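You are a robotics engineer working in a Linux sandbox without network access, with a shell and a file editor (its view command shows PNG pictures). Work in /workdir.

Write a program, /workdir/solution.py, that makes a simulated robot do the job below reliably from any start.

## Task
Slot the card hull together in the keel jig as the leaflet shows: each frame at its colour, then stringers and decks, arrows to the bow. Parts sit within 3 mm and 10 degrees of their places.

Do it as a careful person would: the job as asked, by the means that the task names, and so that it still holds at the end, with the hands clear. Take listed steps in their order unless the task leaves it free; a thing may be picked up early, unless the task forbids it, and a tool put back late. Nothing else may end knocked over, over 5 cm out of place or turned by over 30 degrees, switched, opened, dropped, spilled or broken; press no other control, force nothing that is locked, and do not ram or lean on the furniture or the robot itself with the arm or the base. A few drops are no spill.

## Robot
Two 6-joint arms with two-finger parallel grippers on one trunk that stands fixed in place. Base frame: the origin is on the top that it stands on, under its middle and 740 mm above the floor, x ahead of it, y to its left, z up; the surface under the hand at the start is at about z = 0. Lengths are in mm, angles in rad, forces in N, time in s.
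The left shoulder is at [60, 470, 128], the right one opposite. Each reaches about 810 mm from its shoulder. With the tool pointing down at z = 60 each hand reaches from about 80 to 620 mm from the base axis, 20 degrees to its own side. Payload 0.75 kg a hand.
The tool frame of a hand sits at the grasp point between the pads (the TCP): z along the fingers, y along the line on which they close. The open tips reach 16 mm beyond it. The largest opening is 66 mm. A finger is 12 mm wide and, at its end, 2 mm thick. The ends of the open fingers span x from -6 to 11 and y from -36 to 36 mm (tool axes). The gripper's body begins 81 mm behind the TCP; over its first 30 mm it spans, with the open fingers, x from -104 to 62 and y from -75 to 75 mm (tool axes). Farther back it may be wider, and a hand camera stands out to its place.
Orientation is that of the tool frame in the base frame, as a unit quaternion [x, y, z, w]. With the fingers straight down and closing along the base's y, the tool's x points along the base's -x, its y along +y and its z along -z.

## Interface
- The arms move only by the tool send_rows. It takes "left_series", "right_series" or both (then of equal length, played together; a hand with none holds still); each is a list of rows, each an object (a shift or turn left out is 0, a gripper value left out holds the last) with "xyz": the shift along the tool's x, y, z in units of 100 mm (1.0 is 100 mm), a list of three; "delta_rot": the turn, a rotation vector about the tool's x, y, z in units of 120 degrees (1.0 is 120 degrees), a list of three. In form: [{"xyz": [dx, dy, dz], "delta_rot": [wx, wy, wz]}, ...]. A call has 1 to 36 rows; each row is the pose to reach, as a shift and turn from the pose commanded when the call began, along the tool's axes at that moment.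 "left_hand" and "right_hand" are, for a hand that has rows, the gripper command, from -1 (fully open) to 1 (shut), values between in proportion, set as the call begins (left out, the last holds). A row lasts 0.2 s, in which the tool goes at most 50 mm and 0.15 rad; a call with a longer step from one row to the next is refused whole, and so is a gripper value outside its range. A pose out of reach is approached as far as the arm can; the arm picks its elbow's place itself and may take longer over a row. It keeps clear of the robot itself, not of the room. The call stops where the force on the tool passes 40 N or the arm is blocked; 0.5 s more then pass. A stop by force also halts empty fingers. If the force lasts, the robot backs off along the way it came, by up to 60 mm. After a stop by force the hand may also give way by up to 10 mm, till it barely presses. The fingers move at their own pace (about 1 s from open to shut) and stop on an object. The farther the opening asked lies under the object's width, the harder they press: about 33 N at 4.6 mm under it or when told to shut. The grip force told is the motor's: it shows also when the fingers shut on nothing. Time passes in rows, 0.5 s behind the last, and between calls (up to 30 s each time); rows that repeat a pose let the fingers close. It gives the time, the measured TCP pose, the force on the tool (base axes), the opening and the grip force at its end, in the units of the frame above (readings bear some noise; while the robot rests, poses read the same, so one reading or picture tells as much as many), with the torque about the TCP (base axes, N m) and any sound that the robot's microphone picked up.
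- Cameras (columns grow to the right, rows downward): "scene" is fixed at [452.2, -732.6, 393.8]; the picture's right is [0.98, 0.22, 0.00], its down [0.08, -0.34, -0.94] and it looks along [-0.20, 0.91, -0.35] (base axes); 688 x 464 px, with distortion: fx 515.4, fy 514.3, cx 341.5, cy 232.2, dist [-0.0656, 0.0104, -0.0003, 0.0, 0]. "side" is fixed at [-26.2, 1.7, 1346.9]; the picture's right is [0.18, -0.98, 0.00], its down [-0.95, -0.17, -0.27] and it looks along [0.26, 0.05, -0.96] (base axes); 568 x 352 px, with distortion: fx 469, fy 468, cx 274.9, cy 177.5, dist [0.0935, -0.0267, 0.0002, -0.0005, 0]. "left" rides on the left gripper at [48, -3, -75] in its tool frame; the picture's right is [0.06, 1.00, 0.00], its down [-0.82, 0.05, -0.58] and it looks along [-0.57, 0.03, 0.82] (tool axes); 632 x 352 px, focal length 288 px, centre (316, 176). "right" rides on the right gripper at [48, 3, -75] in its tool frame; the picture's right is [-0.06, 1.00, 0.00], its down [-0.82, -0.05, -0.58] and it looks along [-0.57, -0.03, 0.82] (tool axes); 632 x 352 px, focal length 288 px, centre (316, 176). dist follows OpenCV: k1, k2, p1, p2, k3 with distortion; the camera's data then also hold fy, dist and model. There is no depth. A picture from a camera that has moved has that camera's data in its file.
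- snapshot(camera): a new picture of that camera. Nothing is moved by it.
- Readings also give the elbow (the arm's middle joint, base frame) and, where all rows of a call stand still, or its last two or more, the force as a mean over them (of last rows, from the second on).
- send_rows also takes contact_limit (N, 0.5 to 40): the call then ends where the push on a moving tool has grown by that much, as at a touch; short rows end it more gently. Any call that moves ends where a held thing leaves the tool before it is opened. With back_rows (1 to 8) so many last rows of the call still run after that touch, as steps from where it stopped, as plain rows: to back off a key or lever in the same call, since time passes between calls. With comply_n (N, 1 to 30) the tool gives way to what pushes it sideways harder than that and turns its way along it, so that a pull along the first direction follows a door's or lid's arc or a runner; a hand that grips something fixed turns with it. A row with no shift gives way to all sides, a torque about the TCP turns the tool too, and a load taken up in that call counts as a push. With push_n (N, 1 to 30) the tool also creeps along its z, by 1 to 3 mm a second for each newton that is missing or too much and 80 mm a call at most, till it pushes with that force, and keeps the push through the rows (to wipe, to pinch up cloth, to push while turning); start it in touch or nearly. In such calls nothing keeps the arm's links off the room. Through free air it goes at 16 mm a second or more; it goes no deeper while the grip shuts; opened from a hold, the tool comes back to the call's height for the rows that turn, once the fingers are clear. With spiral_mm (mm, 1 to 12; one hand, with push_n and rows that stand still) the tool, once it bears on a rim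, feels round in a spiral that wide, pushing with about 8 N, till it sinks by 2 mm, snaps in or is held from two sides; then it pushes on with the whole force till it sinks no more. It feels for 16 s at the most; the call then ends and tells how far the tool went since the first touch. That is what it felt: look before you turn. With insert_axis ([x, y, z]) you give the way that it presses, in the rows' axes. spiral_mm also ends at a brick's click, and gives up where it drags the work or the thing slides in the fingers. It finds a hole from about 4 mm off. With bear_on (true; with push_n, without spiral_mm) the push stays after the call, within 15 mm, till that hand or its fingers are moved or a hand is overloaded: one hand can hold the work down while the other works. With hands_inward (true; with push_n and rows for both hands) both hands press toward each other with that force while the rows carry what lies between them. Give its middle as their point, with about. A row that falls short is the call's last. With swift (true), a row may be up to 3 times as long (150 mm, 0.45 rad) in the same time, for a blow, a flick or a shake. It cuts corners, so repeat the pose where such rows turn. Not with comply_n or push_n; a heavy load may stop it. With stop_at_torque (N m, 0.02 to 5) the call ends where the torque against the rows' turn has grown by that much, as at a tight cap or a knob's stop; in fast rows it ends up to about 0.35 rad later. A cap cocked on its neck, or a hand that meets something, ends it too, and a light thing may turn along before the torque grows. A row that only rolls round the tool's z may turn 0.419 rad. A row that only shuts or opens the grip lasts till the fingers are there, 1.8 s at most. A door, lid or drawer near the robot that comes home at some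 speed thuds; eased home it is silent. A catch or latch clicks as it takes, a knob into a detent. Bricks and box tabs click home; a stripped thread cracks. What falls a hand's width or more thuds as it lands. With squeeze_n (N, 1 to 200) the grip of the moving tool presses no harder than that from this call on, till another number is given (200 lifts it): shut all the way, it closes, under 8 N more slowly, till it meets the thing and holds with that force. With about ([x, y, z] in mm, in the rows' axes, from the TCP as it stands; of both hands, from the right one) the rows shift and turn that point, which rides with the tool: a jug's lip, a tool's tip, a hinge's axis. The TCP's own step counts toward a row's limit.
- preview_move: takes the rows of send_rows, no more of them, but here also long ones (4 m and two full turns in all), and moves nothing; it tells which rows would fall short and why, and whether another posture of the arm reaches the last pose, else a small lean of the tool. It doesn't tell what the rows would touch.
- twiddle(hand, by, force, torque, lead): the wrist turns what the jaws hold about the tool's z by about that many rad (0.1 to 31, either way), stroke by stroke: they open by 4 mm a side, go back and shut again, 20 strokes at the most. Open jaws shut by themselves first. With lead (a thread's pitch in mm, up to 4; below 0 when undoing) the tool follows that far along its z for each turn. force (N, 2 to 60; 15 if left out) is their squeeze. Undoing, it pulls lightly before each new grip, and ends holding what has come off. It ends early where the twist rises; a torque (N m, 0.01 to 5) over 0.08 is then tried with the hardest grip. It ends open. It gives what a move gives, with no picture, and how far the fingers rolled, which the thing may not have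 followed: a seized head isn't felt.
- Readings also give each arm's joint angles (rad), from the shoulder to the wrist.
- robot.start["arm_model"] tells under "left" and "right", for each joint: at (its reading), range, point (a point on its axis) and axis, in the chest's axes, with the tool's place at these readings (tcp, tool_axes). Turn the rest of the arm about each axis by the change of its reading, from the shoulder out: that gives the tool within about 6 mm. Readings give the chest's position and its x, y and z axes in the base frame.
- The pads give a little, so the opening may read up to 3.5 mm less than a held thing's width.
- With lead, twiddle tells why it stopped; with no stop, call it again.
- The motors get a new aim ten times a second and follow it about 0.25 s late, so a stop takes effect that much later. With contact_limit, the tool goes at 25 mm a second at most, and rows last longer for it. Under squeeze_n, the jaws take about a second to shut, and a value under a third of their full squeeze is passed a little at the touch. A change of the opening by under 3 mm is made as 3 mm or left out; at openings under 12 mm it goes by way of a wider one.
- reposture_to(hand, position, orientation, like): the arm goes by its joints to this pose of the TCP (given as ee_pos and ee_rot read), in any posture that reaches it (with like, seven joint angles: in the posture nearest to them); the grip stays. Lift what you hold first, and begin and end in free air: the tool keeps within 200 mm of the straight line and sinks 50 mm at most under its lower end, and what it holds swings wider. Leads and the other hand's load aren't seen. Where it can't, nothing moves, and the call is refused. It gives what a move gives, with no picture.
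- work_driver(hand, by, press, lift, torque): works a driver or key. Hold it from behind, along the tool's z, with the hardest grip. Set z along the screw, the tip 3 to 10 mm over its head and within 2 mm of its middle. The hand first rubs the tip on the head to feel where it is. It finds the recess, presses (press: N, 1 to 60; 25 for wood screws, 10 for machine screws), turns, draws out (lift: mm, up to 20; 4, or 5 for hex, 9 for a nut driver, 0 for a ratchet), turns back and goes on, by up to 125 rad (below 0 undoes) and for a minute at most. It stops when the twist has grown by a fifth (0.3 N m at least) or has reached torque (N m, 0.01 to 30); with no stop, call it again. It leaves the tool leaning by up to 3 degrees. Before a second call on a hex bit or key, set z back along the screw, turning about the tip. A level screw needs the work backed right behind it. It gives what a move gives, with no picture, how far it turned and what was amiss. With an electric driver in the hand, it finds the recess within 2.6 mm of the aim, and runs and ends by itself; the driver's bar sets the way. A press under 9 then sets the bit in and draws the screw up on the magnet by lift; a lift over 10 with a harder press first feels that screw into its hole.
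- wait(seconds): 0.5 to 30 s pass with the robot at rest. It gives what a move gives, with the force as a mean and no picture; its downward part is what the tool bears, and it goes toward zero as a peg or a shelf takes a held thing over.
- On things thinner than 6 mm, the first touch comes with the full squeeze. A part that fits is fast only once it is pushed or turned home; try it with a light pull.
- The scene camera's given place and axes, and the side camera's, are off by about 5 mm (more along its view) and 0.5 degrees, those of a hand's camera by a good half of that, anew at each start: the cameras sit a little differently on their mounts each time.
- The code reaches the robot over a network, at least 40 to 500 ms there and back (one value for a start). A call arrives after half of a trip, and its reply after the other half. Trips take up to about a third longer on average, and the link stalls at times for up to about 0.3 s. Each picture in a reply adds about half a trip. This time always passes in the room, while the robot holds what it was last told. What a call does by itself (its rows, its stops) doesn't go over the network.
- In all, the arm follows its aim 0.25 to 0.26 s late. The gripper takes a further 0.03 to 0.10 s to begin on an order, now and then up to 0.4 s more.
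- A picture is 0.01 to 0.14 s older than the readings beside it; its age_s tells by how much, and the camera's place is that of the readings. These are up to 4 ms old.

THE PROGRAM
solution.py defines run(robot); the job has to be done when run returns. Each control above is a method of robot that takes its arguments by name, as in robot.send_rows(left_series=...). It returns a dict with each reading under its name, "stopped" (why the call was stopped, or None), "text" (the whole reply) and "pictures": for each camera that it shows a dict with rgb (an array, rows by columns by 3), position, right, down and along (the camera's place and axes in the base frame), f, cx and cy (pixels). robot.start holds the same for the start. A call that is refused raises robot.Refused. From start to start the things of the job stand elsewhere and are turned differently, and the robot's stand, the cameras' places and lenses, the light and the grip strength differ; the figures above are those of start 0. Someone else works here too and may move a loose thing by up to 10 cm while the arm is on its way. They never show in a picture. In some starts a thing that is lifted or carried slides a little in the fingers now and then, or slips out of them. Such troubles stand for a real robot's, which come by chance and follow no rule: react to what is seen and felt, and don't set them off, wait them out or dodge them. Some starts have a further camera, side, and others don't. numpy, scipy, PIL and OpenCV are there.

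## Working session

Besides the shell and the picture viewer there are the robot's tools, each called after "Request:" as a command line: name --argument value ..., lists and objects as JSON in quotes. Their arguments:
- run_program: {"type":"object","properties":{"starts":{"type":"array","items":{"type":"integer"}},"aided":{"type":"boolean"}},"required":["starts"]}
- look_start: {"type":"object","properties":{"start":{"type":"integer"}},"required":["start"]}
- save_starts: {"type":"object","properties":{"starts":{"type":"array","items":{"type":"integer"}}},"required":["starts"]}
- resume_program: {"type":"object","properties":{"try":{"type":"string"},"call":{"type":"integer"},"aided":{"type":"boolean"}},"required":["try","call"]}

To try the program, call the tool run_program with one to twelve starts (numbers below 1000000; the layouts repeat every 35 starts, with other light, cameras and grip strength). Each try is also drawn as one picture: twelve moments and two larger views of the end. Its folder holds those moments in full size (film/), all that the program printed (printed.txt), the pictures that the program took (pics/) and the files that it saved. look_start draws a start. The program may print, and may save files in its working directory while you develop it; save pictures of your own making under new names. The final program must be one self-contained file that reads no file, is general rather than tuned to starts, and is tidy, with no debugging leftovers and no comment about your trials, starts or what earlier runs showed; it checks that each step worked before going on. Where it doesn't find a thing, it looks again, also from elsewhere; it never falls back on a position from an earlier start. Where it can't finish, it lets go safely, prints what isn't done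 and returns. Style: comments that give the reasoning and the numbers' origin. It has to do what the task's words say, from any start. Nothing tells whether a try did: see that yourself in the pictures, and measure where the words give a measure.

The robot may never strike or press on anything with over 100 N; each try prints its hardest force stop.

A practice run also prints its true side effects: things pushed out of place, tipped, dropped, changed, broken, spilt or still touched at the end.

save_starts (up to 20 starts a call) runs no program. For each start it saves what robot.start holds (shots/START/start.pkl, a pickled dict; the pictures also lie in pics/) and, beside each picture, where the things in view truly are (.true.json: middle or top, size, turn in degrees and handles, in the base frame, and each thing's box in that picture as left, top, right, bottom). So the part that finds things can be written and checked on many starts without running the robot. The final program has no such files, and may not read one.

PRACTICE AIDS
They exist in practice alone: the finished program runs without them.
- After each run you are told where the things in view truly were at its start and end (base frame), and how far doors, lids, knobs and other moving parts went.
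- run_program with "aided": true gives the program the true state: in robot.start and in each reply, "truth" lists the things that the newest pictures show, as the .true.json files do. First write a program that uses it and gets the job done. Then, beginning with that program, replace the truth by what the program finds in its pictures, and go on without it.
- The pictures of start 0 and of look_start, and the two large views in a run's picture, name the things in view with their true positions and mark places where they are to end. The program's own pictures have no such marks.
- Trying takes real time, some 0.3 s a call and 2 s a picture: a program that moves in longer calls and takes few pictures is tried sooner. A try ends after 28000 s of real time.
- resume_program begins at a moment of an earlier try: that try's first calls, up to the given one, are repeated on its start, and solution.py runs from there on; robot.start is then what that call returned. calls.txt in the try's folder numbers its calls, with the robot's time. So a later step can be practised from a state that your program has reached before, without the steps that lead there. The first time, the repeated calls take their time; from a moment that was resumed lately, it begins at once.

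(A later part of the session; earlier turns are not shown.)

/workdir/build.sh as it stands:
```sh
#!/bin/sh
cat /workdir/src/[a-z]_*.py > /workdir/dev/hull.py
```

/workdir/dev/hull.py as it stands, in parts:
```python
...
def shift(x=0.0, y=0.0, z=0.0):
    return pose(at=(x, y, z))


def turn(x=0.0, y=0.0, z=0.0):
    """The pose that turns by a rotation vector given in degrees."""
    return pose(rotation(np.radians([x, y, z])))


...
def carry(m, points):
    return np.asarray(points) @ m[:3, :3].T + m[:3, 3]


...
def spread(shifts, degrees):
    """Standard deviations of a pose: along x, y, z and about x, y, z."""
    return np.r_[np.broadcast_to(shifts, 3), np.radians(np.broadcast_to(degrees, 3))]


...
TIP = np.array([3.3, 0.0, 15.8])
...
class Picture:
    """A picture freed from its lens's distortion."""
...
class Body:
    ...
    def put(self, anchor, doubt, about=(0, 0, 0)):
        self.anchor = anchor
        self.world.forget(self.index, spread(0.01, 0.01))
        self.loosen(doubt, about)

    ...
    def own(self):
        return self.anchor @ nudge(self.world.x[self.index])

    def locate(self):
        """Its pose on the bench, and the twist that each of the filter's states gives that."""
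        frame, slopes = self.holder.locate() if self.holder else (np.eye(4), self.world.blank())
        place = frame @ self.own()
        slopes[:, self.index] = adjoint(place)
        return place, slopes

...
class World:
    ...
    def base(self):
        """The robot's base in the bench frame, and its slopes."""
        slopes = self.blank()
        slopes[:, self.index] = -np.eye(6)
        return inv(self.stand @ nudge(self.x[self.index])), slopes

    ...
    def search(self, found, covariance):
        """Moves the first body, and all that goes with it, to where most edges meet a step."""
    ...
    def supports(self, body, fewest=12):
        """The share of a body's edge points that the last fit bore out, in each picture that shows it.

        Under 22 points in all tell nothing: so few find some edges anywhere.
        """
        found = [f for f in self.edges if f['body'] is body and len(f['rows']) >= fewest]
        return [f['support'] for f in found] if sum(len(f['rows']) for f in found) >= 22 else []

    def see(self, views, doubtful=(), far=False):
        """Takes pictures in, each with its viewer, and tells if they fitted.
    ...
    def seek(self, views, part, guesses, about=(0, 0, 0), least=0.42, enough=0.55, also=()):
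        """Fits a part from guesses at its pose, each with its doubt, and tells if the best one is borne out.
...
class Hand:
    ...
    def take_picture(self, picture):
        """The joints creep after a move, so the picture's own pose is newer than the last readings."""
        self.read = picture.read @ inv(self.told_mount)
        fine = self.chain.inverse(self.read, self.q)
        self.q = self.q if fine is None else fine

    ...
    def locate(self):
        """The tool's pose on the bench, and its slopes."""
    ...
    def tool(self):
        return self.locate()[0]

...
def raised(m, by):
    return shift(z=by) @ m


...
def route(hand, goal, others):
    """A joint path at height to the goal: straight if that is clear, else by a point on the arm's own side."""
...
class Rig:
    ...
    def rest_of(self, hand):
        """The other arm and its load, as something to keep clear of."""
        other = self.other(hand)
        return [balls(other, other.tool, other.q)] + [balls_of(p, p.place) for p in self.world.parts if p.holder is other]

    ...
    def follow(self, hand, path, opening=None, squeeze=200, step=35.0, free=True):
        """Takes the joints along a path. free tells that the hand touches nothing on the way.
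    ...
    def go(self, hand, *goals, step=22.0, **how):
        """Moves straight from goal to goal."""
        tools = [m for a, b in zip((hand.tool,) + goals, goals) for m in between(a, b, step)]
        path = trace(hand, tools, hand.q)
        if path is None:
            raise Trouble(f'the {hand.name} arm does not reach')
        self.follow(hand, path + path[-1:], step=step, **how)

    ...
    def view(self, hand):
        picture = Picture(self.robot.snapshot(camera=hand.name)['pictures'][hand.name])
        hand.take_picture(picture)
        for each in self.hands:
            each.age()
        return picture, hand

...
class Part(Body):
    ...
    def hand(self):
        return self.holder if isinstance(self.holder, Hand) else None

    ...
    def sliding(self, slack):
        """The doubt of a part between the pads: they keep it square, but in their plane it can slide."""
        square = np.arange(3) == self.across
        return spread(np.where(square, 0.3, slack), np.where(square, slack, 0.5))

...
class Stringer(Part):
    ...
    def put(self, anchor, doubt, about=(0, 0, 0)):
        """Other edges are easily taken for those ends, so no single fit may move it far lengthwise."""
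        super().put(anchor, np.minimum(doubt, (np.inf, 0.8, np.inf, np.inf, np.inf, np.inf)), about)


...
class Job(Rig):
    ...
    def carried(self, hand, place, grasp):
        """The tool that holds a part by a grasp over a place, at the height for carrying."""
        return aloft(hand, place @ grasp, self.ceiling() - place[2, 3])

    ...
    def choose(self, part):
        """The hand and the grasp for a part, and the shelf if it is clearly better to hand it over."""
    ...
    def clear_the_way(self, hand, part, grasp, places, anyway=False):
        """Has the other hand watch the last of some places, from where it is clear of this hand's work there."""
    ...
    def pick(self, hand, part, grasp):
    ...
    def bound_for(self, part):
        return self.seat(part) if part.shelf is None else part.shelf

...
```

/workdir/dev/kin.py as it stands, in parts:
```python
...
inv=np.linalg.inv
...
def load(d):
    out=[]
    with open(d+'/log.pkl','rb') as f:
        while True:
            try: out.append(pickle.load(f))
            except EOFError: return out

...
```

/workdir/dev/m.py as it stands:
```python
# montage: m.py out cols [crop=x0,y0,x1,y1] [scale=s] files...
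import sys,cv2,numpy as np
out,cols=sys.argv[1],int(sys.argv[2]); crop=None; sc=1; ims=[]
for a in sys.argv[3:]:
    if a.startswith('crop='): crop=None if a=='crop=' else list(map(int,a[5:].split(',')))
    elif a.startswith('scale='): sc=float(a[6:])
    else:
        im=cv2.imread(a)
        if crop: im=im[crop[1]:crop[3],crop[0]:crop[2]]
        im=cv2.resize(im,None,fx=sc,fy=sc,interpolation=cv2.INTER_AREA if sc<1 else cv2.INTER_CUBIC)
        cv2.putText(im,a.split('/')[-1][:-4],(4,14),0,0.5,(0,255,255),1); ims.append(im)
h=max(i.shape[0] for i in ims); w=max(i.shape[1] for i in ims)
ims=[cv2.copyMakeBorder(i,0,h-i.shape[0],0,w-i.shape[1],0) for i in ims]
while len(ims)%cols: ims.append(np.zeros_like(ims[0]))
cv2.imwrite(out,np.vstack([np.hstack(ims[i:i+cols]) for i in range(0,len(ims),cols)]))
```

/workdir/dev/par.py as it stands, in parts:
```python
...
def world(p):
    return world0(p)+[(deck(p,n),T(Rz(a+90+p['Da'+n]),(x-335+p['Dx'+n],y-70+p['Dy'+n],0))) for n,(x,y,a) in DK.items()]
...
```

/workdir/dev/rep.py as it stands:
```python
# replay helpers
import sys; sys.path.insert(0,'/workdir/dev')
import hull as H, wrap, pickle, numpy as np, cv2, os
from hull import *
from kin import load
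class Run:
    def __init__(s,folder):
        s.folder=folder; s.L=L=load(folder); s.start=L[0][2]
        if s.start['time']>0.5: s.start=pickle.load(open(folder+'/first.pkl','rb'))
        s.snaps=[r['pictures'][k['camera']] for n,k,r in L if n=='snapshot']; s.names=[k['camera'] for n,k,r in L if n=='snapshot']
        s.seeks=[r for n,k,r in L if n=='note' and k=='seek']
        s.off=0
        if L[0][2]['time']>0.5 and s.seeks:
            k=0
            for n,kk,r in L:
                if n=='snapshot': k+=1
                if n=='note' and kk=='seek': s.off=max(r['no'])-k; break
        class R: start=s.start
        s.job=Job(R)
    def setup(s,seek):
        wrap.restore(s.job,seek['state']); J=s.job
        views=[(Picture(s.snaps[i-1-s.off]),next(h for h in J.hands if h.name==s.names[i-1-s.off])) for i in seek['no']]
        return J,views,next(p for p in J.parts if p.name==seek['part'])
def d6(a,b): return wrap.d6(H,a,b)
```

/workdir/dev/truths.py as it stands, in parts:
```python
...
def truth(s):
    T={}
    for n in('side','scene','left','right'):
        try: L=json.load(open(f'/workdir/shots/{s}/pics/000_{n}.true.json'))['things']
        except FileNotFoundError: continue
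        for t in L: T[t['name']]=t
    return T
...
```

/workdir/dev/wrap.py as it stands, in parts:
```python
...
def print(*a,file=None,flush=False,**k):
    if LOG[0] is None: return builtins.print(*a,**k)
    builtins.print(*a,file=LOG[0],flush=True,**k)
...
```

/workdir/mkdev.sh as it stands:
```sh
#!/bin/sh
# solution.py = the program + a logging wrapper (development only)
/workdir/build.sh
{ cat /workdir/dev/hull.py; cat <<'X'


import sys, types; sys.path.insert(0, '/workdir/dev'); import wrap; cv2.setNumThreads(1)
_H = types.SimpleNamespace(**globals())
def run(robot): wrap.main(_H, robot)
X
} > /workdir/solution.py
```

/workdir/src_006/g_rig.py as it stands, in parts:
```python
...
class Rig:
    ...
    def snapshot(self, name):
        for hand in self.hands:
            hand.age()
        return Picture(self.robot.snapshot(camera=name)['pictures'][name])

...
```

```bash
cd /workdir && grep -l "left the tool" runs/*/log.txt runs/*/printed.txt | xargs -I{} sh -c 'echo {}; grep -B3 -A2 "!! .*left the tool" {} | cut -c1-170 | grep -v "TROUBLE\|see "' | head -120
```

```text
runs/015_start22/log.txt
   873.1 c537 l  6 to [-162.8  406.3   20.8] miss [ 0.7 -0.3  0.2 -0.1 -0.1 -0.2] open 23.2 grip 12.2 F [-4. -0.  2.]
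   875.1 c538 l  5 to [-162.   405.9   45.9] miss [ 1.3 -0.4 -1.3 -0.1  0.1 -0.1] open 23.2 grip 12.1 F [  1.  -0. -12.]
   877.3 c539 l  7 to [-160.7  405.6  123.7] miss [ 0.8  0.  -1.1 -0.3 -0.1 -0.2] open 23.4 grip 11.8 F [  2.  -0. -11.]
   !! send_rows stopped in row 24 (left hand): the held thing left the tool; the commanded pose is now the measured one
   883.5 c540 l 26 to [-118.3 -135.6  120.7] miss [-2.  27.1  0.3 -0.  -0.1 -5.5] open 0.0 grip 0.1 F [  6. -12.   3.]
runs/016_start22/log.txt
   983.3 c586 l  6 to [-161.9  405.4   22.3] miss [ 0.3  0.1  0.   0.1  0.1 -0.1] open 23.2 grip 12.0 F [-1. -1. -1.]
   985.1 c587 l  5 to [-161.7  405.5   47.3] miss [ 0.8 -0.5  0.  -0.1  0.1 -0.2] open 23.2 grip 11.6 F [  2.  -0. -12.]
   987.5 c588 l  8 to [-160.9  405.   133.7] miss [ 1.  -0.3 -1.1 -0.2  0.1 -0.3] open 23.4 grip 12.1 F [  2.  -1. -10.]
   !! send_rows stopped in row 23 (left hand): the held thing left the tool; the commanded pose is now the measured one
   993.4 c589 l 26 to [-118.2 -134.6  132.2] miss [ -4.4  55.8   1.6   0.2  -0.2 -12.2] open 0.0 grip 0.0 F [-3.  6. -3.]
runs/020_start1212/log.txt
   851.2 c551 l  6 to [-161.3  405.5   21.5] miss [-0.  -0.1  0.5  0.  -0.1 -0.1] open 23.3 grip 13.1 F [-3.  2.  0.]
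   853.0 c552 l  5 to [-161.4  405.4   47. ] miss [ 0.5 -1.1  0.2 -0.2  0.1  0.1] open 23.3 grip 13.5 F [  2.   1. -12.]
   855.3 c553 l  8 to [-160.9  404.3  133.7] miss [-0.7 -1.6 -1.2 -0.3 -0.   0. ] open 23.3 grip 13.3 F [  3.   1. -10.]
   !! send_rows stopped in row 23 (left hand): the held thing left the tool; the commanded pose is now the measured one
   861.3 c554 l 26 to [-118.1 -135.1  131.5] miss [ -3.3  53.5   0.6   0.1   0.  -11.8] open 0.0 grip 14.2 F [-4.  8. -3.]
runs/020_start707/log.txt
      SEEK FAILED stern deck
   961.9 c644 l  6 to [-168.2  349.3   43.7] miss [11.4  6.4  6.4  1.2 -2.1 -1.6] open 24.4 grip 13.3 F [10.  8. 34.]
   !! send_rows stopped in row 11 (left hand): the held thing left the tool; the commanded pose is now the measured one
   965.4 c645 l  9 to [-168.2  349.2   22.2] miss [-0.9 -1.3 -2.5  0.1  0.1  0.4] open 0.0 grip 16.4 F [-2. -0. -2.]
--
   993.6 c658 l  6 to [-178.1  369.2   22.5] miss [ 0.   0.7 -0.8  0.   0.2  0. ] open 28.6 grip 12.5 F [-3.  1.  1.]
   995.2 c659 l  5 to [-178.   369.9   46.7] miss [ 0.6 -0.7 -0.9  0.1  0.3  0.3] open 28.6 grip 12.7 F [  1.   2. -11.]
   !! send_rows stopped in row 5 (left hand): the held thing left the tool; the commanded pose is now the measured one
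   997.5 c660 l  8 to [-177.4  369.2  133.6] miss [ -0.2  -1.7 -31.2  -0.1   0.2   0.2] open 0.0 grip 22.6 F [3. 0. 0.]
runs/015_start22/printed.txt
runs/016_start22/printed.txt
runs/020_start1212/printed.txt
runs/020_start707/printed.txt
```

```bash
cd /workdir && python3 - <<'E'
import pickle,numpy as np,sys
sys.path.insert(0,'dev')
from kin import load
L=load('runs/020_start707'); s=L[0][2]
m=s['arm_model']['left']; print(np.array(m['point'])+np.array(s['chest position'])); print(np.round(m['axis'],2)); print(m['at'])
E
ls runs/020_start707/pics | grep -v json | sed -n '255,285p' | tr '\n' ' '; python3 dev/m.py v/a.png 2 scale=1.4 runs/020_start707/pics/000_scene.png runs/020_start707/pics/*0_scene.png 2>&1 | tail -1; ls runs/020_start707/film
```

```text
[[ 59.9 469.9  80. ]
 [ 59.9 469.9 128. ]
 [ 59.9 469.9 128. ]
 [117.  402.2 420.8]
 [245.1 250.4 444.3]
 [309.2 174.6 456.1]
 [308.3 175.6 351.4]]
[[ 0.    0.   -1.  ]
 [ 0.76  0.64  0.  ]
 [ 0.    0.    0.  ]
 [ 0.76  0.64  0.  ]
 [-0.64  0.76 -0.12]
 [ 0.76  0.64  0.  ]
 [ 0.01 -0.01  1.  ]]
[0.8697, 0.09791, 0.0, 1.3549, -0.00017, 1.70222, 0.86813]
656_right.png 658_left.png 659_right.png 661_left.png 662_right.png 668_left.png 669_right.png 673_left.png 674_right.png 676_left.png 679_left.png 681_left.png 683_left.png 690_right.png 691_left.png 697_right.png 698_left.png 706_left.png 708_left.png 710_left.png 712_left.png 721_left.png 725_left.png 727_left.png 729_left.png 738_right.png 739_left.png 745_right.png 746_left.png 749_left.png 752_right.png 00_0s.png
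01_44s.png
02_82s.png
03_136s.png
04_191s.png
05_270s.png
06_379s.png
07_524s.png
08_684s.png
09_843s.png
10_995s.png
11_1131s.png
```

```bash
cd /workdir && ls runs/020_start707/pics | grep -v json | sed -n '258,275p' | tr '\n' ' '; python3 dev/m.py v/a.png 2 scale=1.3 runs/020_start707/film/10_995s.png runs/020_start707/pics/000_scene.png runs/020_start707/pics/643_left.png runs/020_start707/pics/642_right.png
```

```text
661_left.png 662_right.png 668_left.png 669_right.png 673_left.png 674_right.png 676_left.png 679_left.png 681_left.png 683_left.png 690_right.png 691_left.png 697_right.png 698_left.png 706_left.png 708_left.png 710_left.png 712_left.png [ WARN:0@0.028] global loadsave.cpp:275 findDecoder imread_('runs/020_start707/pics/643_left.png'): can't open/read file: check file path/integrity
Traceback (most recent call last):
  File "/workdir/dev/m.py", line 10, in <module>
    im=cv2.resize(im,None,fx=sc,fy=sc,interpolation=cv2.INTER_AREA if sc<1 else cv2.INTER_CUBIC)
cv2.error: OpenCV(4.12.0) /io/opencv/modules/imgproc/src/resize.cpp:4208: error: (-215:Assertion failed) !ssize.empty() in function 'resize'
```

View /workdir/v/a.png

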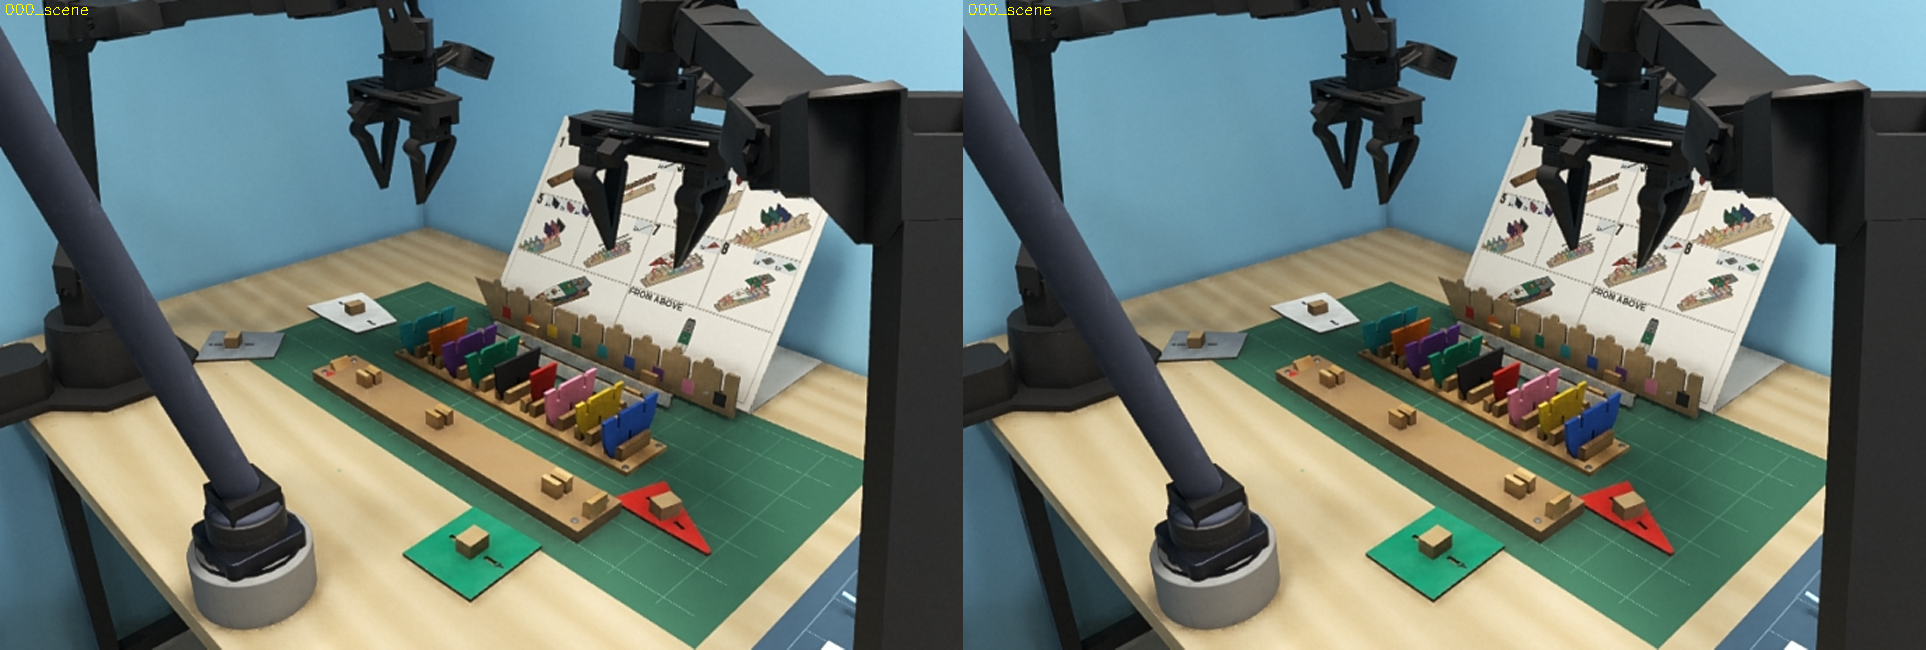

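```bash
cd /workdir && cat > dev/trial.py <<'E'
part=job.decks[3]; job.locate(part)
hand,grasp,part.shelf=job.choose(part)
job.clear_the_way(hand,part,grasp,[part.place,job.bound_for(part)])
other=job.other(hand)
rise0=job.rise
def rise(h):
    pass
job.rise=rise
job.pick(hand,part,grasp)
job.rise=rise0
def shot():
    robot.snapshot(camera='scene'); job.view(hand); print('shot',hand.tool[:3,3],hand.opening,np.round(hand.q,2))
shot()
for k in range(6):
    job.go(hand,raised(hand.tool,14.5),step=14); shot()
path=route(hand,job.carried(hand,job.bound_for(part),inv(part.own())),job.rest_of(hand))
for k in range(0,len(path),3):
    try: job.follow(hand,path[k:k+3])
    except Trouble as t: print(t); shot(); break
    shot()
raise SystemExit
E
echo "/workdir/runs/020_start1212 540" > dev/resume.txt; ./mkdev.sh; sed -n '538,542p' runs/020_start1212/calls.txt
```

```text
538 817.2 s send_rows
539 817.3 s snapshot
540 817.5 s snapshot
541 825.9 s send_rows
542 828.7 s send_rows
```

Request:
resume_program --try "020_start1212" --call 540

```text
start 1212: the program ran to its end; ended at 876 s after 53 calls; force stops 0; side effects: none; picture: runs/021_start1212/film.png
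truly, at the start (base frame, mm): keel middle [523.0, 75.0, 36.0], turned -90.0 degrees; red frame middle [385.0, 30.0, 31.0], turned -90.0 degrees; orange frame middle [385.0, 190.0, 31.0], turned -90.0 degrees; yellow frame middle [385.0, -50.0, 31.0], turned -90.0 degrees; green frame middle [385.0, 110.0, 31.0], turned -90.0 degrees; teal frame middle [385.0, 230.0, 31.0], turned -90.0 degrees; blue frame middle [385.0, -90.0, 31.0], turned -90.0 degrees; purple frame middle [385.0, 150.0, 31.0], turned -90.0 degrees; pink frame middle [385.0, -10.0, 31.0], turned -90.0 degrees; black frame middle [385.0, 70.0, 31.0], turned -90.0 degrees; stringer middle [459.0, 70.0, 14.0], turned -90.0 degrees; stringer middle [491.0, 70.0, 14.0], turned -90.0 degrees; bow deck middle [427.0, -163.0, 10.0], turned -22.0 degrees; fore deck middle [387.0, 351.0, 10.0], turned 27.0 degrees; middle deck middle [104.0, -167.0, 10.0], turned 152.0 degrees; stern deck middle [207.0, 486.0, 10.0], turned 149.0 degrees
truly, at the end (base frame, mm): keel middle [267.0, 74.0, 44.0], turned -90.0 degrees; red frame middle [267.0, 219.0, 41.0], turned -90.0 degrees; orange frame middle [267.0, 177.0, 41.0], turned -90.0 degrees; yellow frame middle [267.0, 135.0, 41.0], turned -91.0 degrees; green frame middle [267.0, 93.0, 41.0], turned -91.0 degrees; teal frame middle [267.0, 51.0, 41.0], turned -91.0 degrees; blue frame middle [267.0, 9.0, 41.0], turned -90.0 degrees; purple frame middle [267.0, -33.0, 41.0], turned -90.0 degrees; pink frame middle [267.0, -74.0, 41.0], turned -90.0 degrees; black frame middle [267.0, -117.0, 41.0], turned -90.0 degrees; stringer middle [289.0, 31.0, 58.0], turned -90.0 degrees; stringer middle [245.0, 30.0, 58.0], turned -90.0 degrees; bow deck middle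 [267.0, 230.0, 76.0], turned -90.0 degrees; fore deck middle [267.0, 115.0, 76.0], turned -90.0 degrees; middle deck middle [267.0, 9.0, 76.0], turned -90.0 degrees; stern deck middle [380.0, 94.0, 32.0], turned -127.0 degrees
shot [-159.7  404.1   47.8] 23.3 [ 0.2 -0.2  2.5 -0.2  1.2 -0.3]
shot [-158.4  403.4   60.9] 23.3 [ 0.2 -0.2  2.5 -0.2  1.2 -0.3]
shot [-155.9  402.5   76. ] 22.9 [ 0.2 -0.2  2.4 -0.2  1.3 -0.3]
shot [-154.9  400.4   90.8] 23.3 [ 0.2 -0.3  2.4 -0.2  1.4 -0.3]
shot [-153.8  399.2  103.7] 23.3 [ 0.2 -0.3  2.4 -0.2  1.4 -0.3]
shot [-152.9  398.4  117.2] 23.3 [ 0.2 -0.3  2.3 -0.2  1.5 -0.3]
shot [-152.   396.8  130.1] 23.3 [ 0.2 -0.3  2.3 -0.2  1.5 -0.3]
shot [-148.4  331.2  129.9] 23.3 [ 0.4 -0.3  2.2 -0.   1.5  0.1]
shot [-143.7  268.9  127.7] 23.3 [ 0.5 -0.2  2.1  0.1  1.5  0.5]
shot [-140.4  206.4  131.5] 23.3 [ 0.6 -0.1  2.   0.2  1.4  0.8]
shot [-135.6  142.5  130.9] 23.3 [ 0.8 -0.   1.9  0.3  1.3  1.1]
shot [-130.6   77.9  131.9] 23.3 [0.9 0.1 1.8 0.3 1.2 1.5]
shot [-125.6   15.5  131.1] 23.3 [1.  0.2 1.7 0.3 1.2 1.9]
the left arm stopped: stopped in row 3 (left hand): the held thing left the tool; the commanded pose is now the measured one
shot [-123.4  -47.8  130.5] 0.0 [1.1 0.3 1.5 0.2 1.1 2.2]
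real 101 cpu 2 sim 875.3
```

```bash
cd /workdir && cp dev/hull_019.py solution.py; ls runs/021_start1212/pics | grep -v json | tr '\n' ' '; L=$(ls runs/021_start1212/pics/*left.png | tail -14); python3 dev/m.py v/a.png 4 scale=.7 $L
```

```text
592_right.png 596_left.png 599_left.png 601_left.png 603_left.png 606_scene.png 607_left.png 609_scene.png 610_left.png 612_scene.png 613_left.png 615_scene.png 616_left.png 618_scene.png 619_left.png 621_scene.png 622_left.png 624_scene.png 625_left.png 627_scene.png 628_left.png 630_scene.png 631_left.png 633_scene.png 634_left.png 636_scene.png 637_left.png 639_scene.png 640_left.png 642_scene.png 643_left.png 645_scene.png 646_left.png 
```

View /workdir/v/a.png

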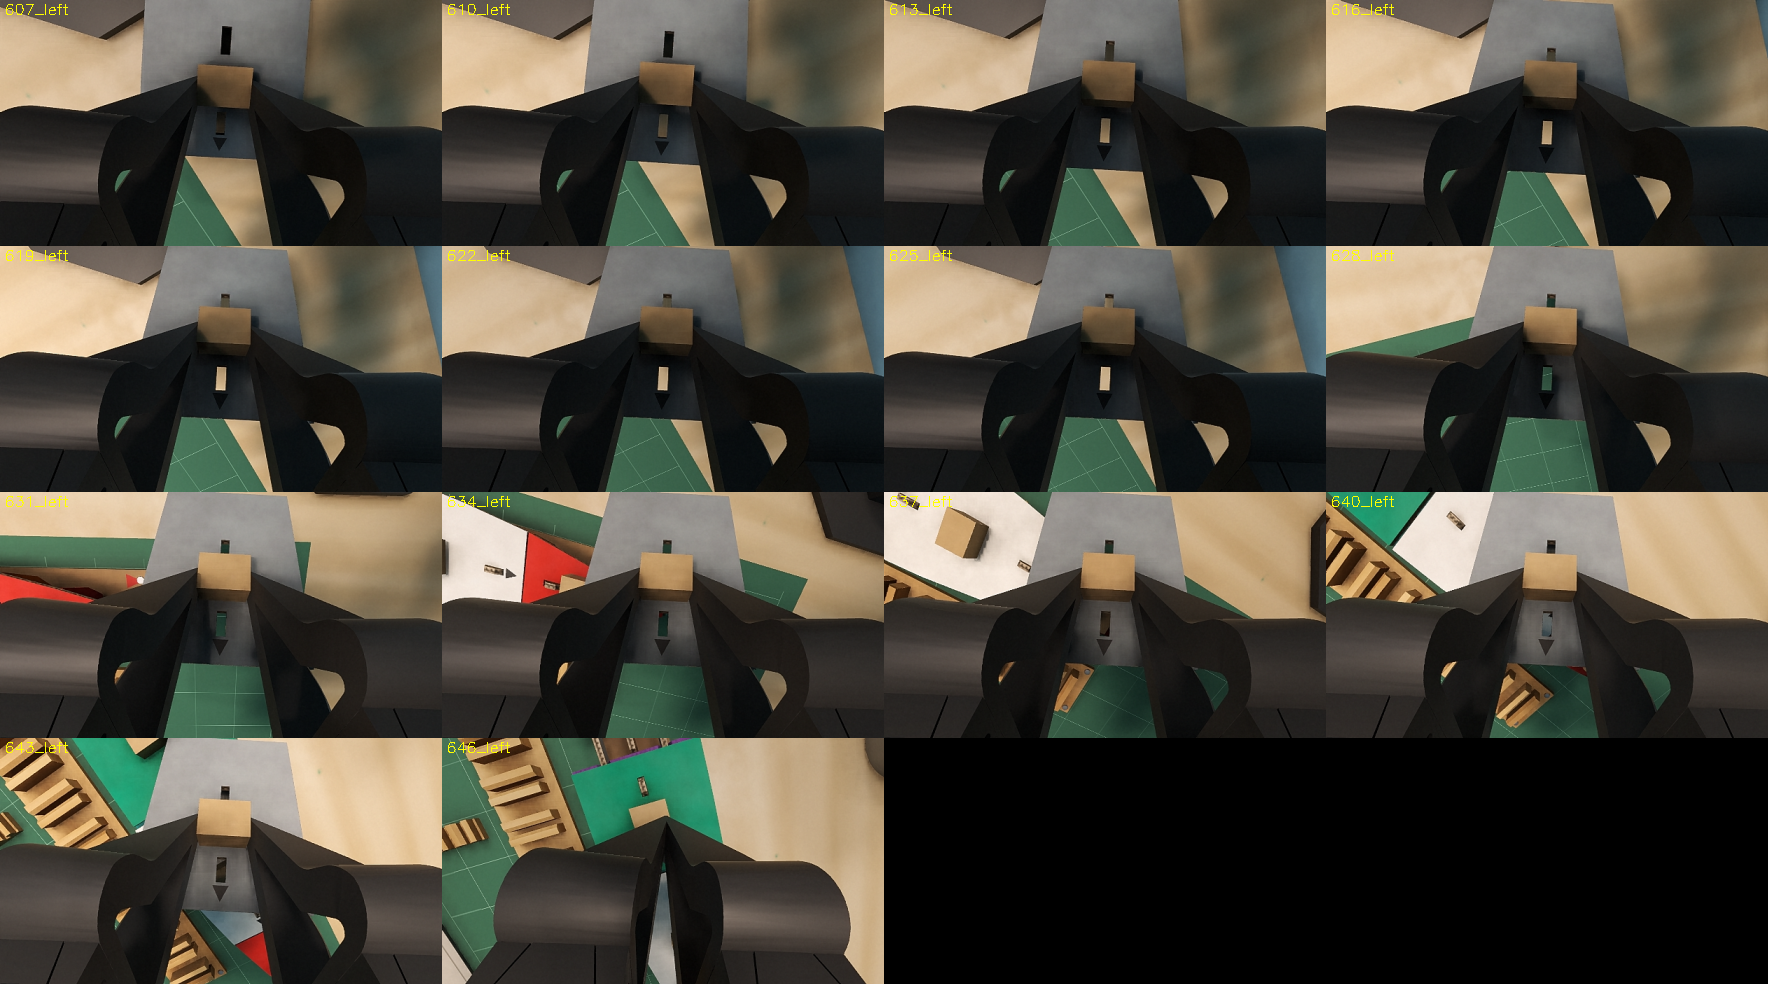

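```bash
cd /workdir && python3 - <<'E'
import cv2,glob,numpy as np
fs=sorted(glob.glob('runs/021_start1212/pics/*scene.png'))
ims=[cv2.resize(np.clip(255*(cv2.imread(f)[120:320,0:230]/255.)**0.6,0,255).astype(np.uint8),None,fx=2.6,fy=2.6,interpolation=cv2.INTER_CUBIC) for f in fs[:6]]
cv2.imwrite('v/a.png',np.vstack([np.hstack(ims[:3]),np.hstack(ims[3:6])]))
E
```

```text
(no output)
```

View /workdir/v/a.png

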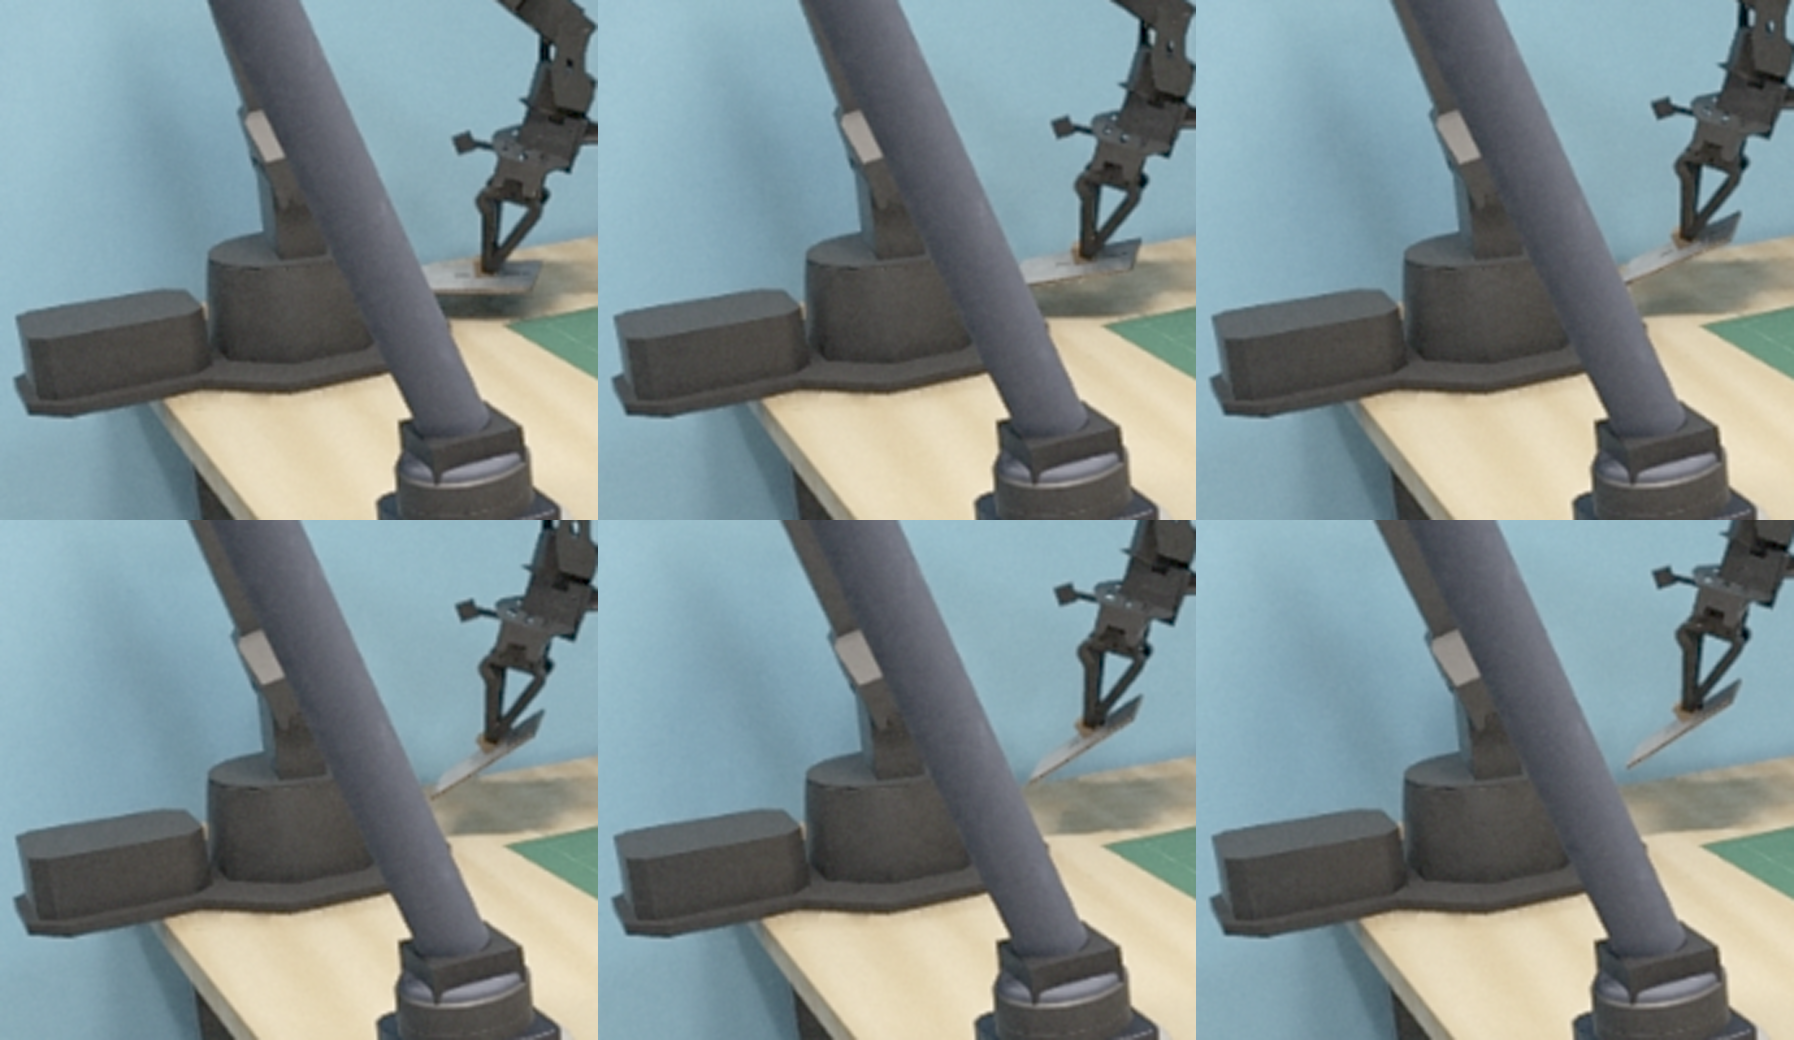

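```bash
cd /workdir/dev && cat > t17.py <<'E'
from rep import *
np.set_printoptions(suppress=True,linewidth=220,precision=1)
R=Run('../runs/021_start1212'); s=R.seeks[-1]
J,views,p=R.setup(s); J.world.seek(views,p,s['guesses'])
h=J.hands[0]; pics=[x for x,n in zip(R.snaps,R.names) if n=='left']
pic=Picture(pics[-15]); h.take_picture(pic); J.world.see([(pic,h)])
held=inv(h.tool)@p.place; p.holder=h; p.put(held,p.sliding(1))
B=inv(J.world.base()[0]); cs=p.shape.faces[1]
for d in pics[-14:-6]:
    pic=Picture(d); h.take_picture(pic); h.opening=23.3; g=p.own(); about=carry(inv(g),TIP)
    gs=[(g@shift(*about)@turn(x=t)@shift(*-about),spread(1.5,(4,2,2))) for t in (0,8,16)]
    ok=J.world.seek([(pic,h)],p,gs,about,least=0,enough=1)
    c=carry(B@p.place,cs)-(60,470,0); k=np.argsort(norm(c[:,:2],axis=1))[:2]
    print(np.round(J.world.supports(p),2),d6(np.eye(4),inv(held)@p.own()),c[k[0]],c[k[1]])
E
python3 t17.py
```

```text
[0.6] [-0.2 -0.2  0.1 -0.1  0.1  0. ] [87.6  8.3 30.5] [102.8  -3.3  30.6]
[0.8] [-0.7  1.6 -1.9  8.4  2.  -0.3] [90.6  7.2 33.1] [105.5  -4.4  35.9]
[0.8] [-0.7  5.3 -5.4 22.9  2.1  0. ] [98.7  3.1 32. ] [112.5  -7.8  39.4]
[0.8] [-0.7  7.7 -5.9 31.2  1.8  0.1] [104.3  -2.2  39.6] [117.  -12.4  49.6]
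[0.6] [-0.6  7.7 -5.9 31.2  1.7  0.1] [105.3  -3.4  52.6] [118.  -13.6  62.5]
[0.5] [-0.6  7.7 -5.9 31.2  1.7  0.1] [106.1  -4.4  66.3] [118.8 -14.6  76.2]
[0.5] [-0.6  7.7 -5.9 31.2  1.7  0. ] [106.9  -6.   79.2] [119.6 -16.2  89.1]
[0.7] [-0.6  7.7 -5.9 31.2  1.7  0. ] [133.6 -19.4  80. ] [112.6 -88.5  78.9]
```

```bash
cd /workdir/dev && cat truths.py | head -30; cat t9.py; cat t11.py
```

```text
import json,numpy as np
def truth(s):
    T={}
    for n in('side','scene','left','right'):
        try: L=json.load(open(f'/workdir/shots/{s}/pics/000_{n}.true.json'))['things']
        except FileNotFoundError: continue
        for t in L: T[t['name']]=t
    return T
if __name__=='__main__':
    for s in range(35):
        T=truth(s); o=np.array(T['black frame']['centre'][:2])
        print(s,o,*[f"{d} {(np.array(T[d+' deck']['centre'][:2])-o).astype(int)} {T[d+' deck']['yaw']:.0f}" if d+' deck' in T else d+' ?' for d in('bow','fore','middle','stern')],sep=' | ')
# planning only: best elbow per part in the layouts
from hull import *; import pickle,time,sys; from truths import truth
np.set_printoptions(suppress=True,linewidth=220,precision=1)
class R: start=pickle.load(open('../shots/0/start.pkl','rb'))
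seen=set()
for s in map(int,sys.argv[1:]):
    T=truth(s); bx,by=T['black frame']['centre'][:2]
    J=Job(R); w=J.world; w.stand=shift(bx,by); print('start',s,'bench',bx,by)
    cols='blue yellow pink red black green purple orange teal'.split()
    J.keel.put(KEEL_REST,SNUG)
    for c,f in zip(FRAMES,J.frames): f.put(RACK_SLOTS[cols.index(c)],SNUG)
    for f,r in zip(J.stringers,STRINGER_RESTS): f.put(r,SNUG)
    for d in J.decks: t=T[d.name]; d.put(shift(t['centre'][0]-bx,t['centre'][1]-by)@turn(z=t['yaw']+90),SNUG)
    for p in J.parts:
        if (bx,by) in seen and p not in J.decks: p.put(KEEL_SEAT@p.seat,SNUG); continue
        out=[]; t0=time.time(); bad=0
        for k in range(4):
            try: h,g,p.shelf=J.choose(p)
            except Trouble: out.append('NONE'); bad=1; break
            goal=J.bound_for(p); tools=list(J.stations(h,(p.place,goal),g)); el=min(h.joints(t)[2] for t in tools); e=ease(h,tools)
            out.append(f'{h.name[0]} ease {ease(h,tools):.2f} y {carry(g,TIP)[1]:.0f} across {np.abs(g[:3,1]).argmax()} lean {np.degrees(np.arccos(-g[2,2])):.0f} elbow {el:.2f}'+('' if p.shelf is None else f' -> {p.shelf[1,3]:.0f}'))
            bad|="string" in p.name or el<0.85 or e<0.3 or p.shelf is not None
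            p.put(goal,SNUG)
            if p.shelf is None: break
        if bad: print(f'   {p.name:14}',' | '.join(out),f'{time.time()-t0:.1f}s',flush=True)
    seen.add((bx,by))
from hull import *; import pickle,time,sys
np.set_printoptions(suppress=True,linewidth=220,precision=2)
class R: start=pickle.load(open('../shots/0/start.pkl','rb'))
bx,by=335,20
J=Job(R); w=J.world; w.stand=shift(bx,by); d=J.decks[3]; h=J.hands[0]; J.keel.put(KEEL_SEAT,SNUG); J.decks[0].holder=J.keel
rng=np.random.default_rng(0)
for y in (430,400,370,340,310,280):
    row=[]
    for x in (-30,0,30,60,90,120,150,180,210):
        d.put(shift(x-bx,y-by)@turn(z=rng.uniform(0,360)),SNUG); t=time.time()
        try:
            h,g,s=J.choose(d); e=ease(h,J.stations(h,[d.place],g))
            row.append(f'{e:.2f}{"D" if s is None else "S" if abs(g[:3,1]).max()>.999 else "K"}')
        except Trouble: row.append('  -  ')
    print(y,*row,f'{time.time()-t:.1f}s',flush=True)
```

```bash
cd /workdir/dev && cat > t18.py <<'E'
from hull import *; import pickle; from truths import truth
class R: start=pickle.load(open('../shots/0/start.pkl','rb'))
J=Job(R)
for s in range(35):
    T=truth(s); out=[]
    for d in J.decks:
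        if d.name not in T: out.append(d.name+'?'); continue
        t=T[d.name]; P=shift(*t['centre'][:2])@turn(z=t['yaw']+90); c=carry(P,d.shape.corners)[:,:2]; k=carry(P,d.keys.mean(0))[:2]
        for n,a in (('L',(60,470)),('R',(60,-470)),('mast',(0,0))):
            r=norm(c-a,axis=1).min()
            if norm(k-a)<(215 if n!='mast' else 170): out.append(f'{d.name} {n} corner {r:.0f} knob {norm(k-a):.0f} at {t["centre"][:2]}')
    if out: print(s,out)
E
python3 t18.py
```

```text
0 ['stern deck L corner 133 knob 199 at [110.0, 288.0]']
1 ['middle deck mast corner 113 knob 153 at [102.0, -114.0]', 'stern deck L corner 166 knob 208 at [146.0, 270.0]']
2 ['middle deck mast corner 75 knob 134 at [94.0, -96.0]']
3 ['stern deck L corner 145 knob 187 at [168.0, 317.0]']
4 ['middle deck mast corner 85 knob 141 at [80.0, -116.0]']
5 ['stern deck L corner 110 knob 165 at [149.0, 327.0]']
6 ['stern deck L corner 123 knob 183 at [193.0, 359.0]']
7 ['stern deck L corner 103 knob 157 at [218.0, 418.0]']
8 ['middle deck R corner 177 knob 215 at [114.0, -262.0]']
9 ['stern deck L corner 127 knob 186 at [119.0, 285.0]']
10 ['middle deck R corner 140 knob 200 at [98.0, -274.0]', 'stern deck L corner 108 knob 167 at [86.0, 300.0]']
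11 ['stern deck L corner 113 knob 178 at [208.0, 389.0]']
13 ['middle deck R corner 154 knob 214 at [138.0, -271.0]', 'stern deck mast corner 126 knob 163 at [115.0, 129.0]']
14 ['middle deck R corner 143 knob 203 at [87.0, -269.0]', 'stern deck L corner 131 knob 193 at [110.0, 294.0]']
17 ['middle deck mast corner 104 knob 157 at [69.0, -141.0]', 'stern deck L corner 138 knob 199 at [92.0, 267.0]']
18 ['middle deck R corner 156 knob 205 at [119.0, -274.0]', 'stern deck L corner 109 knob 170 at [165.0, 328.0]']
20 ['stern deck L corner 141 knob 198 at [101.0, 281.0]']
21 ['middle deck mast corner 103 knob 162 at [59.0, -151.0]', 'stern deck L corner 127 knob 176 at [110.0, 291.0]']
22 ['stern deck L corner 85 knob 156 at [207.0, 486.0]']
24 ['stern deck L corner 106 knob 173 at [49.0, 307.0]']
26 ['middle deck mast corner 114 knob 150 at [78.0, -128.0]']
27 ['stern deck L corner 128 knob 184 at [171.0, 329.0]']
28 ['fore deck L corner 115 knob 186 at [241.0, 428.0]', 'stern deck L corner 124 knob 161 at [66.0, 299.0]']
29 ['stern deck L corner 122 knob 177 at [144.0, 310.0]']
30 ['stern deck L corner 150 knob 213 at [79.0, 268.0]']
31 ['stern deck L corner 159 knob 213 at [255.0, 394.0]']
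32 ['middle deck R corner 143 knob 203 at [24.0, -270.0]', 'stern deck L corner 109 knob 150 at [91.0, 325.0]']
```

```bash
cd /workdir && python3 - <<'E'
import re,os,glob,numpy as np
for f in sorted(glob.glob('runs/0[12][0-9]_start*')):
    p=f+'/log.txt' if os.path.exists(f+'/log.txt') else f+'/printed.txt'
    if int(f[5:8])<13: continue
    held=None
    for l in open(p):
        if l.startswith('PICK'): held=1; part=' '.join(l.split()[3:5])
        if l.startswith('LET_GO') or l.startswith('SET_IN'): held=None
        m=re.search(r'see (\d+)[lr] \d+[lr].*\| \w+ (.*) by \[(.*?)\]',l)
        if m and held:
            v=np.array(m[3].split(),float)
            if abs(v[:3]).max()>3.5 or abs(v[3:]).max()>4: print(f[5:],part,m[1],m[2],v.tolist())
E
```

```text
013_start0 keel grasp 4 0.64/400 0.64/113 [-0.4, 0.6, -8.9, 0.3, 0.1, -0.1]
013_start0 bow deck 159 0.75/60 0.79/140 [-0.0, 0.3, -4.3, 0.4, -0.2, -0.1]
013_start17 keel grasp 4 0.71/390 0.72/130 [0.1, 3.6, 0.7, -1.1, 0.4, 0.3]
013_start30 near stringer 125 0.59/85 0.77/121 [-0.1, 4.9, 1.0, -0.2, 0.0, -0.0]
013_start7 stern deck 212 0.58/44 0.46/191 [0.1, -1.7, 1.1, -15.2, -0.3, -0.1]
013_start7 stern deck 212 0.62/56 0.55/196 [0.1, -2.7, 0.7, -16.6, -0.5, -0.7]
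013_start7 stern deck 212 0.60/58 0.62/197 [0.0, -3.2, 0.8, -17.0, -0.4, -0.8]
014_start35 near stringer 145 0.69/119 0.72/121 [0.0, -3.7, 0.2, 0.2, -0.1, 0.1]
014_start67 keel grasp 4 0.42/257 0.53/188 [-0.5, 1.6, -4.3, 2.2, 0.2, -0.3]
014_start67 keel grasp 4 0.76/264 0.59/192 [-0.3, 3.2, -7.1, 4.7, 0.1, -0.1]
015_start14 black frame 121 0.83/43 0.75/71 [-3.9, -0.1, 1.0, -0.1, 0.1, 0.1]
015_start15 red frame 15 0.79/30 0.76/32 [3.8, -0.2, 1.1, -0.2, -0.2, 0.1]
015_start20 keel grasp 4 0.71/273 0.63/142 [0.3, 1.2, -8.5, 1.5, 0.0, 0.2]
015_start8 bow deck 184 0.81/89 0.76/146 [0.0, 1.7, -6.7, 1.8, 0.2, -0.1]
016_start18 bow deck 167 0.79/59 0.78/127 [0.0, -0.8, -9.5, 2.1, -0.0, 0.0]
016_start23 orange frame 72 0.68/36 0.65/63 [-4.9, -0.3, 3.5, -0.5, 1.3, -0.3]
016_start24 keel grasp 4 0.63/287 0.71/131 [0.2, -0.4, -4.9, 1.5, -0.1, 0.1]
016_start24 orange frame 26 0.48/53 0.73/31 [5.3, 0.6, -6.8, 0.7, 1.3, -0.0]
016_start24 orange frame 26 0.72/47 0.76/32 [5.9, 0.5, -10.2, 0.4, 0.1, 0.0]
016_start25 keel grasp 4 0.63/279 0.61/129 [0.6, 1.1, -4.2, 2.0, -0.1, 0.2]
016_start25 far stringer 128 0.44/94 0.45/71 [0.0, -4.3, 0.1, 0.3, -0.1, 0.8]
016_start26 bow deck 263 0.73/55 0.77/127 [0.0, -1.0, -4.9, -0.5, -0.1, 0.1]
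016_start27 keel grasp 4 0.65/279 0.72/131 [0.1, -0.3, -6.1, 2.6, 0.0, 0.1]
016_start28 orange frame 26 0.57/37 0.74/33 [9.0, 1.2, -6.0, 1.3, -2.2, 0.2]
016_start31 orange frame 26 0.71/45 0.79/34 [-0.8, 0.4, -5.4, 0.3, 3.2, 0.1]
016_start34 stern deck 211 0.79/83 0.76/169 [0.0, 1.0, -2.5, 4.5, 0.2, 0.2]
016_start6 orange frame 38 0.53/43 0.66/39 [4.2, -1.8, -6.2, -1.6, 1.1, -0.8]
016_start6 orange frame 38 0.68/40 0.60/36 [3.9, 0.5, -10.5, 0.5, 1.8, 0.3]
018_start0 far stringer 137 0.49/70 0.75/116 [0.0, -0.1, 3.8, 2.1, 0.1, -0.0]
018_start25 far stringer 129 0.41/84 0.62/110 [0.8, -0.4, 7.0, -0.6, 0.2, 0.7]
018_start25 far stringer 129 0.32/77 0.62/108 [0.8, -0.3, 7.1, -0.6, 0.2, 0.7]
018_start25 far stringer 129 0.51/90 0.61/106 [0.6, -0.1, 4.2, 1.6, 0.1, 0.6]
018_start25 far stringer 129 0.29/76 0.60/109 [0.5, -0.1, 6.9, -1.1, 0.1, 0.6]
018_start27 far stringer 158 0.43/88 0.74/136 [-0.2, 2.5, 7.5, 1.0, -0.1, -0.2]
018_start27 far stringer 158 0.36/90 0.75/133 [-0.2, -0.0, 7.6, 0.9, -0.0, -0.1]
018_start27 far stringer 158 0.35/76 0.74/121 [-0.2, 1.5, 8.4, 0.5, -0.1, -0.1]
018_start27 middle deck 226 0.80/88 0.76/176 [-0.1, -0.3, -3.9, 0.4, 0.1, -0.2]
020_start1212 black frame 118 0.74/43 0.75/72 [-4.4, 0.0, 0.7, 0.1, 0.0, -0.2]
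020_start707 keel grasp 4 0.71/221 0.58/171 [-0.1, 1.5, -5.8, 2.7, -0.1, -0.0]
020_start707 near stringer 143 0.78/76 0.71/110 [0.5, -0.6, -4.1, 4.0, -0.1, 0.7]
020_start707 far stringer 169 0.38/74 0.68/116 [-0.4, -1.3, 8.7, -0.0, -0.3, 0.1]
020_start707 middle deck 240 0.81/92 0.81/171 [0.0, -0.2, -8.0, -0.5, -0.2, 0.0]
020_start707 stern deck 264 0.37/48 0.42/187 [1.1, -7.8, -4.0, -20.1, -0.5, 0.4]
020_start707 stern deck 264 0.52/40 0.44/204 [0.6, -4.0, 4.4, -24.5, -1.6, 0.5]
020_start707 stern deck 266 0.11/52 0.17/199 [0.0, 2.5, 5.0, 2.3, 0.2, -0.2]
020_start707 stern deck 266 0.11/52 0.17/198 [0.0, 2.4, 5.1, 2.1, 0.1, -0.1]
020_start707 stern deck 266 0.08/53 0.17/198 [0.0, 2.7, 5.0, 2.1, 0.2, -0.1]
```

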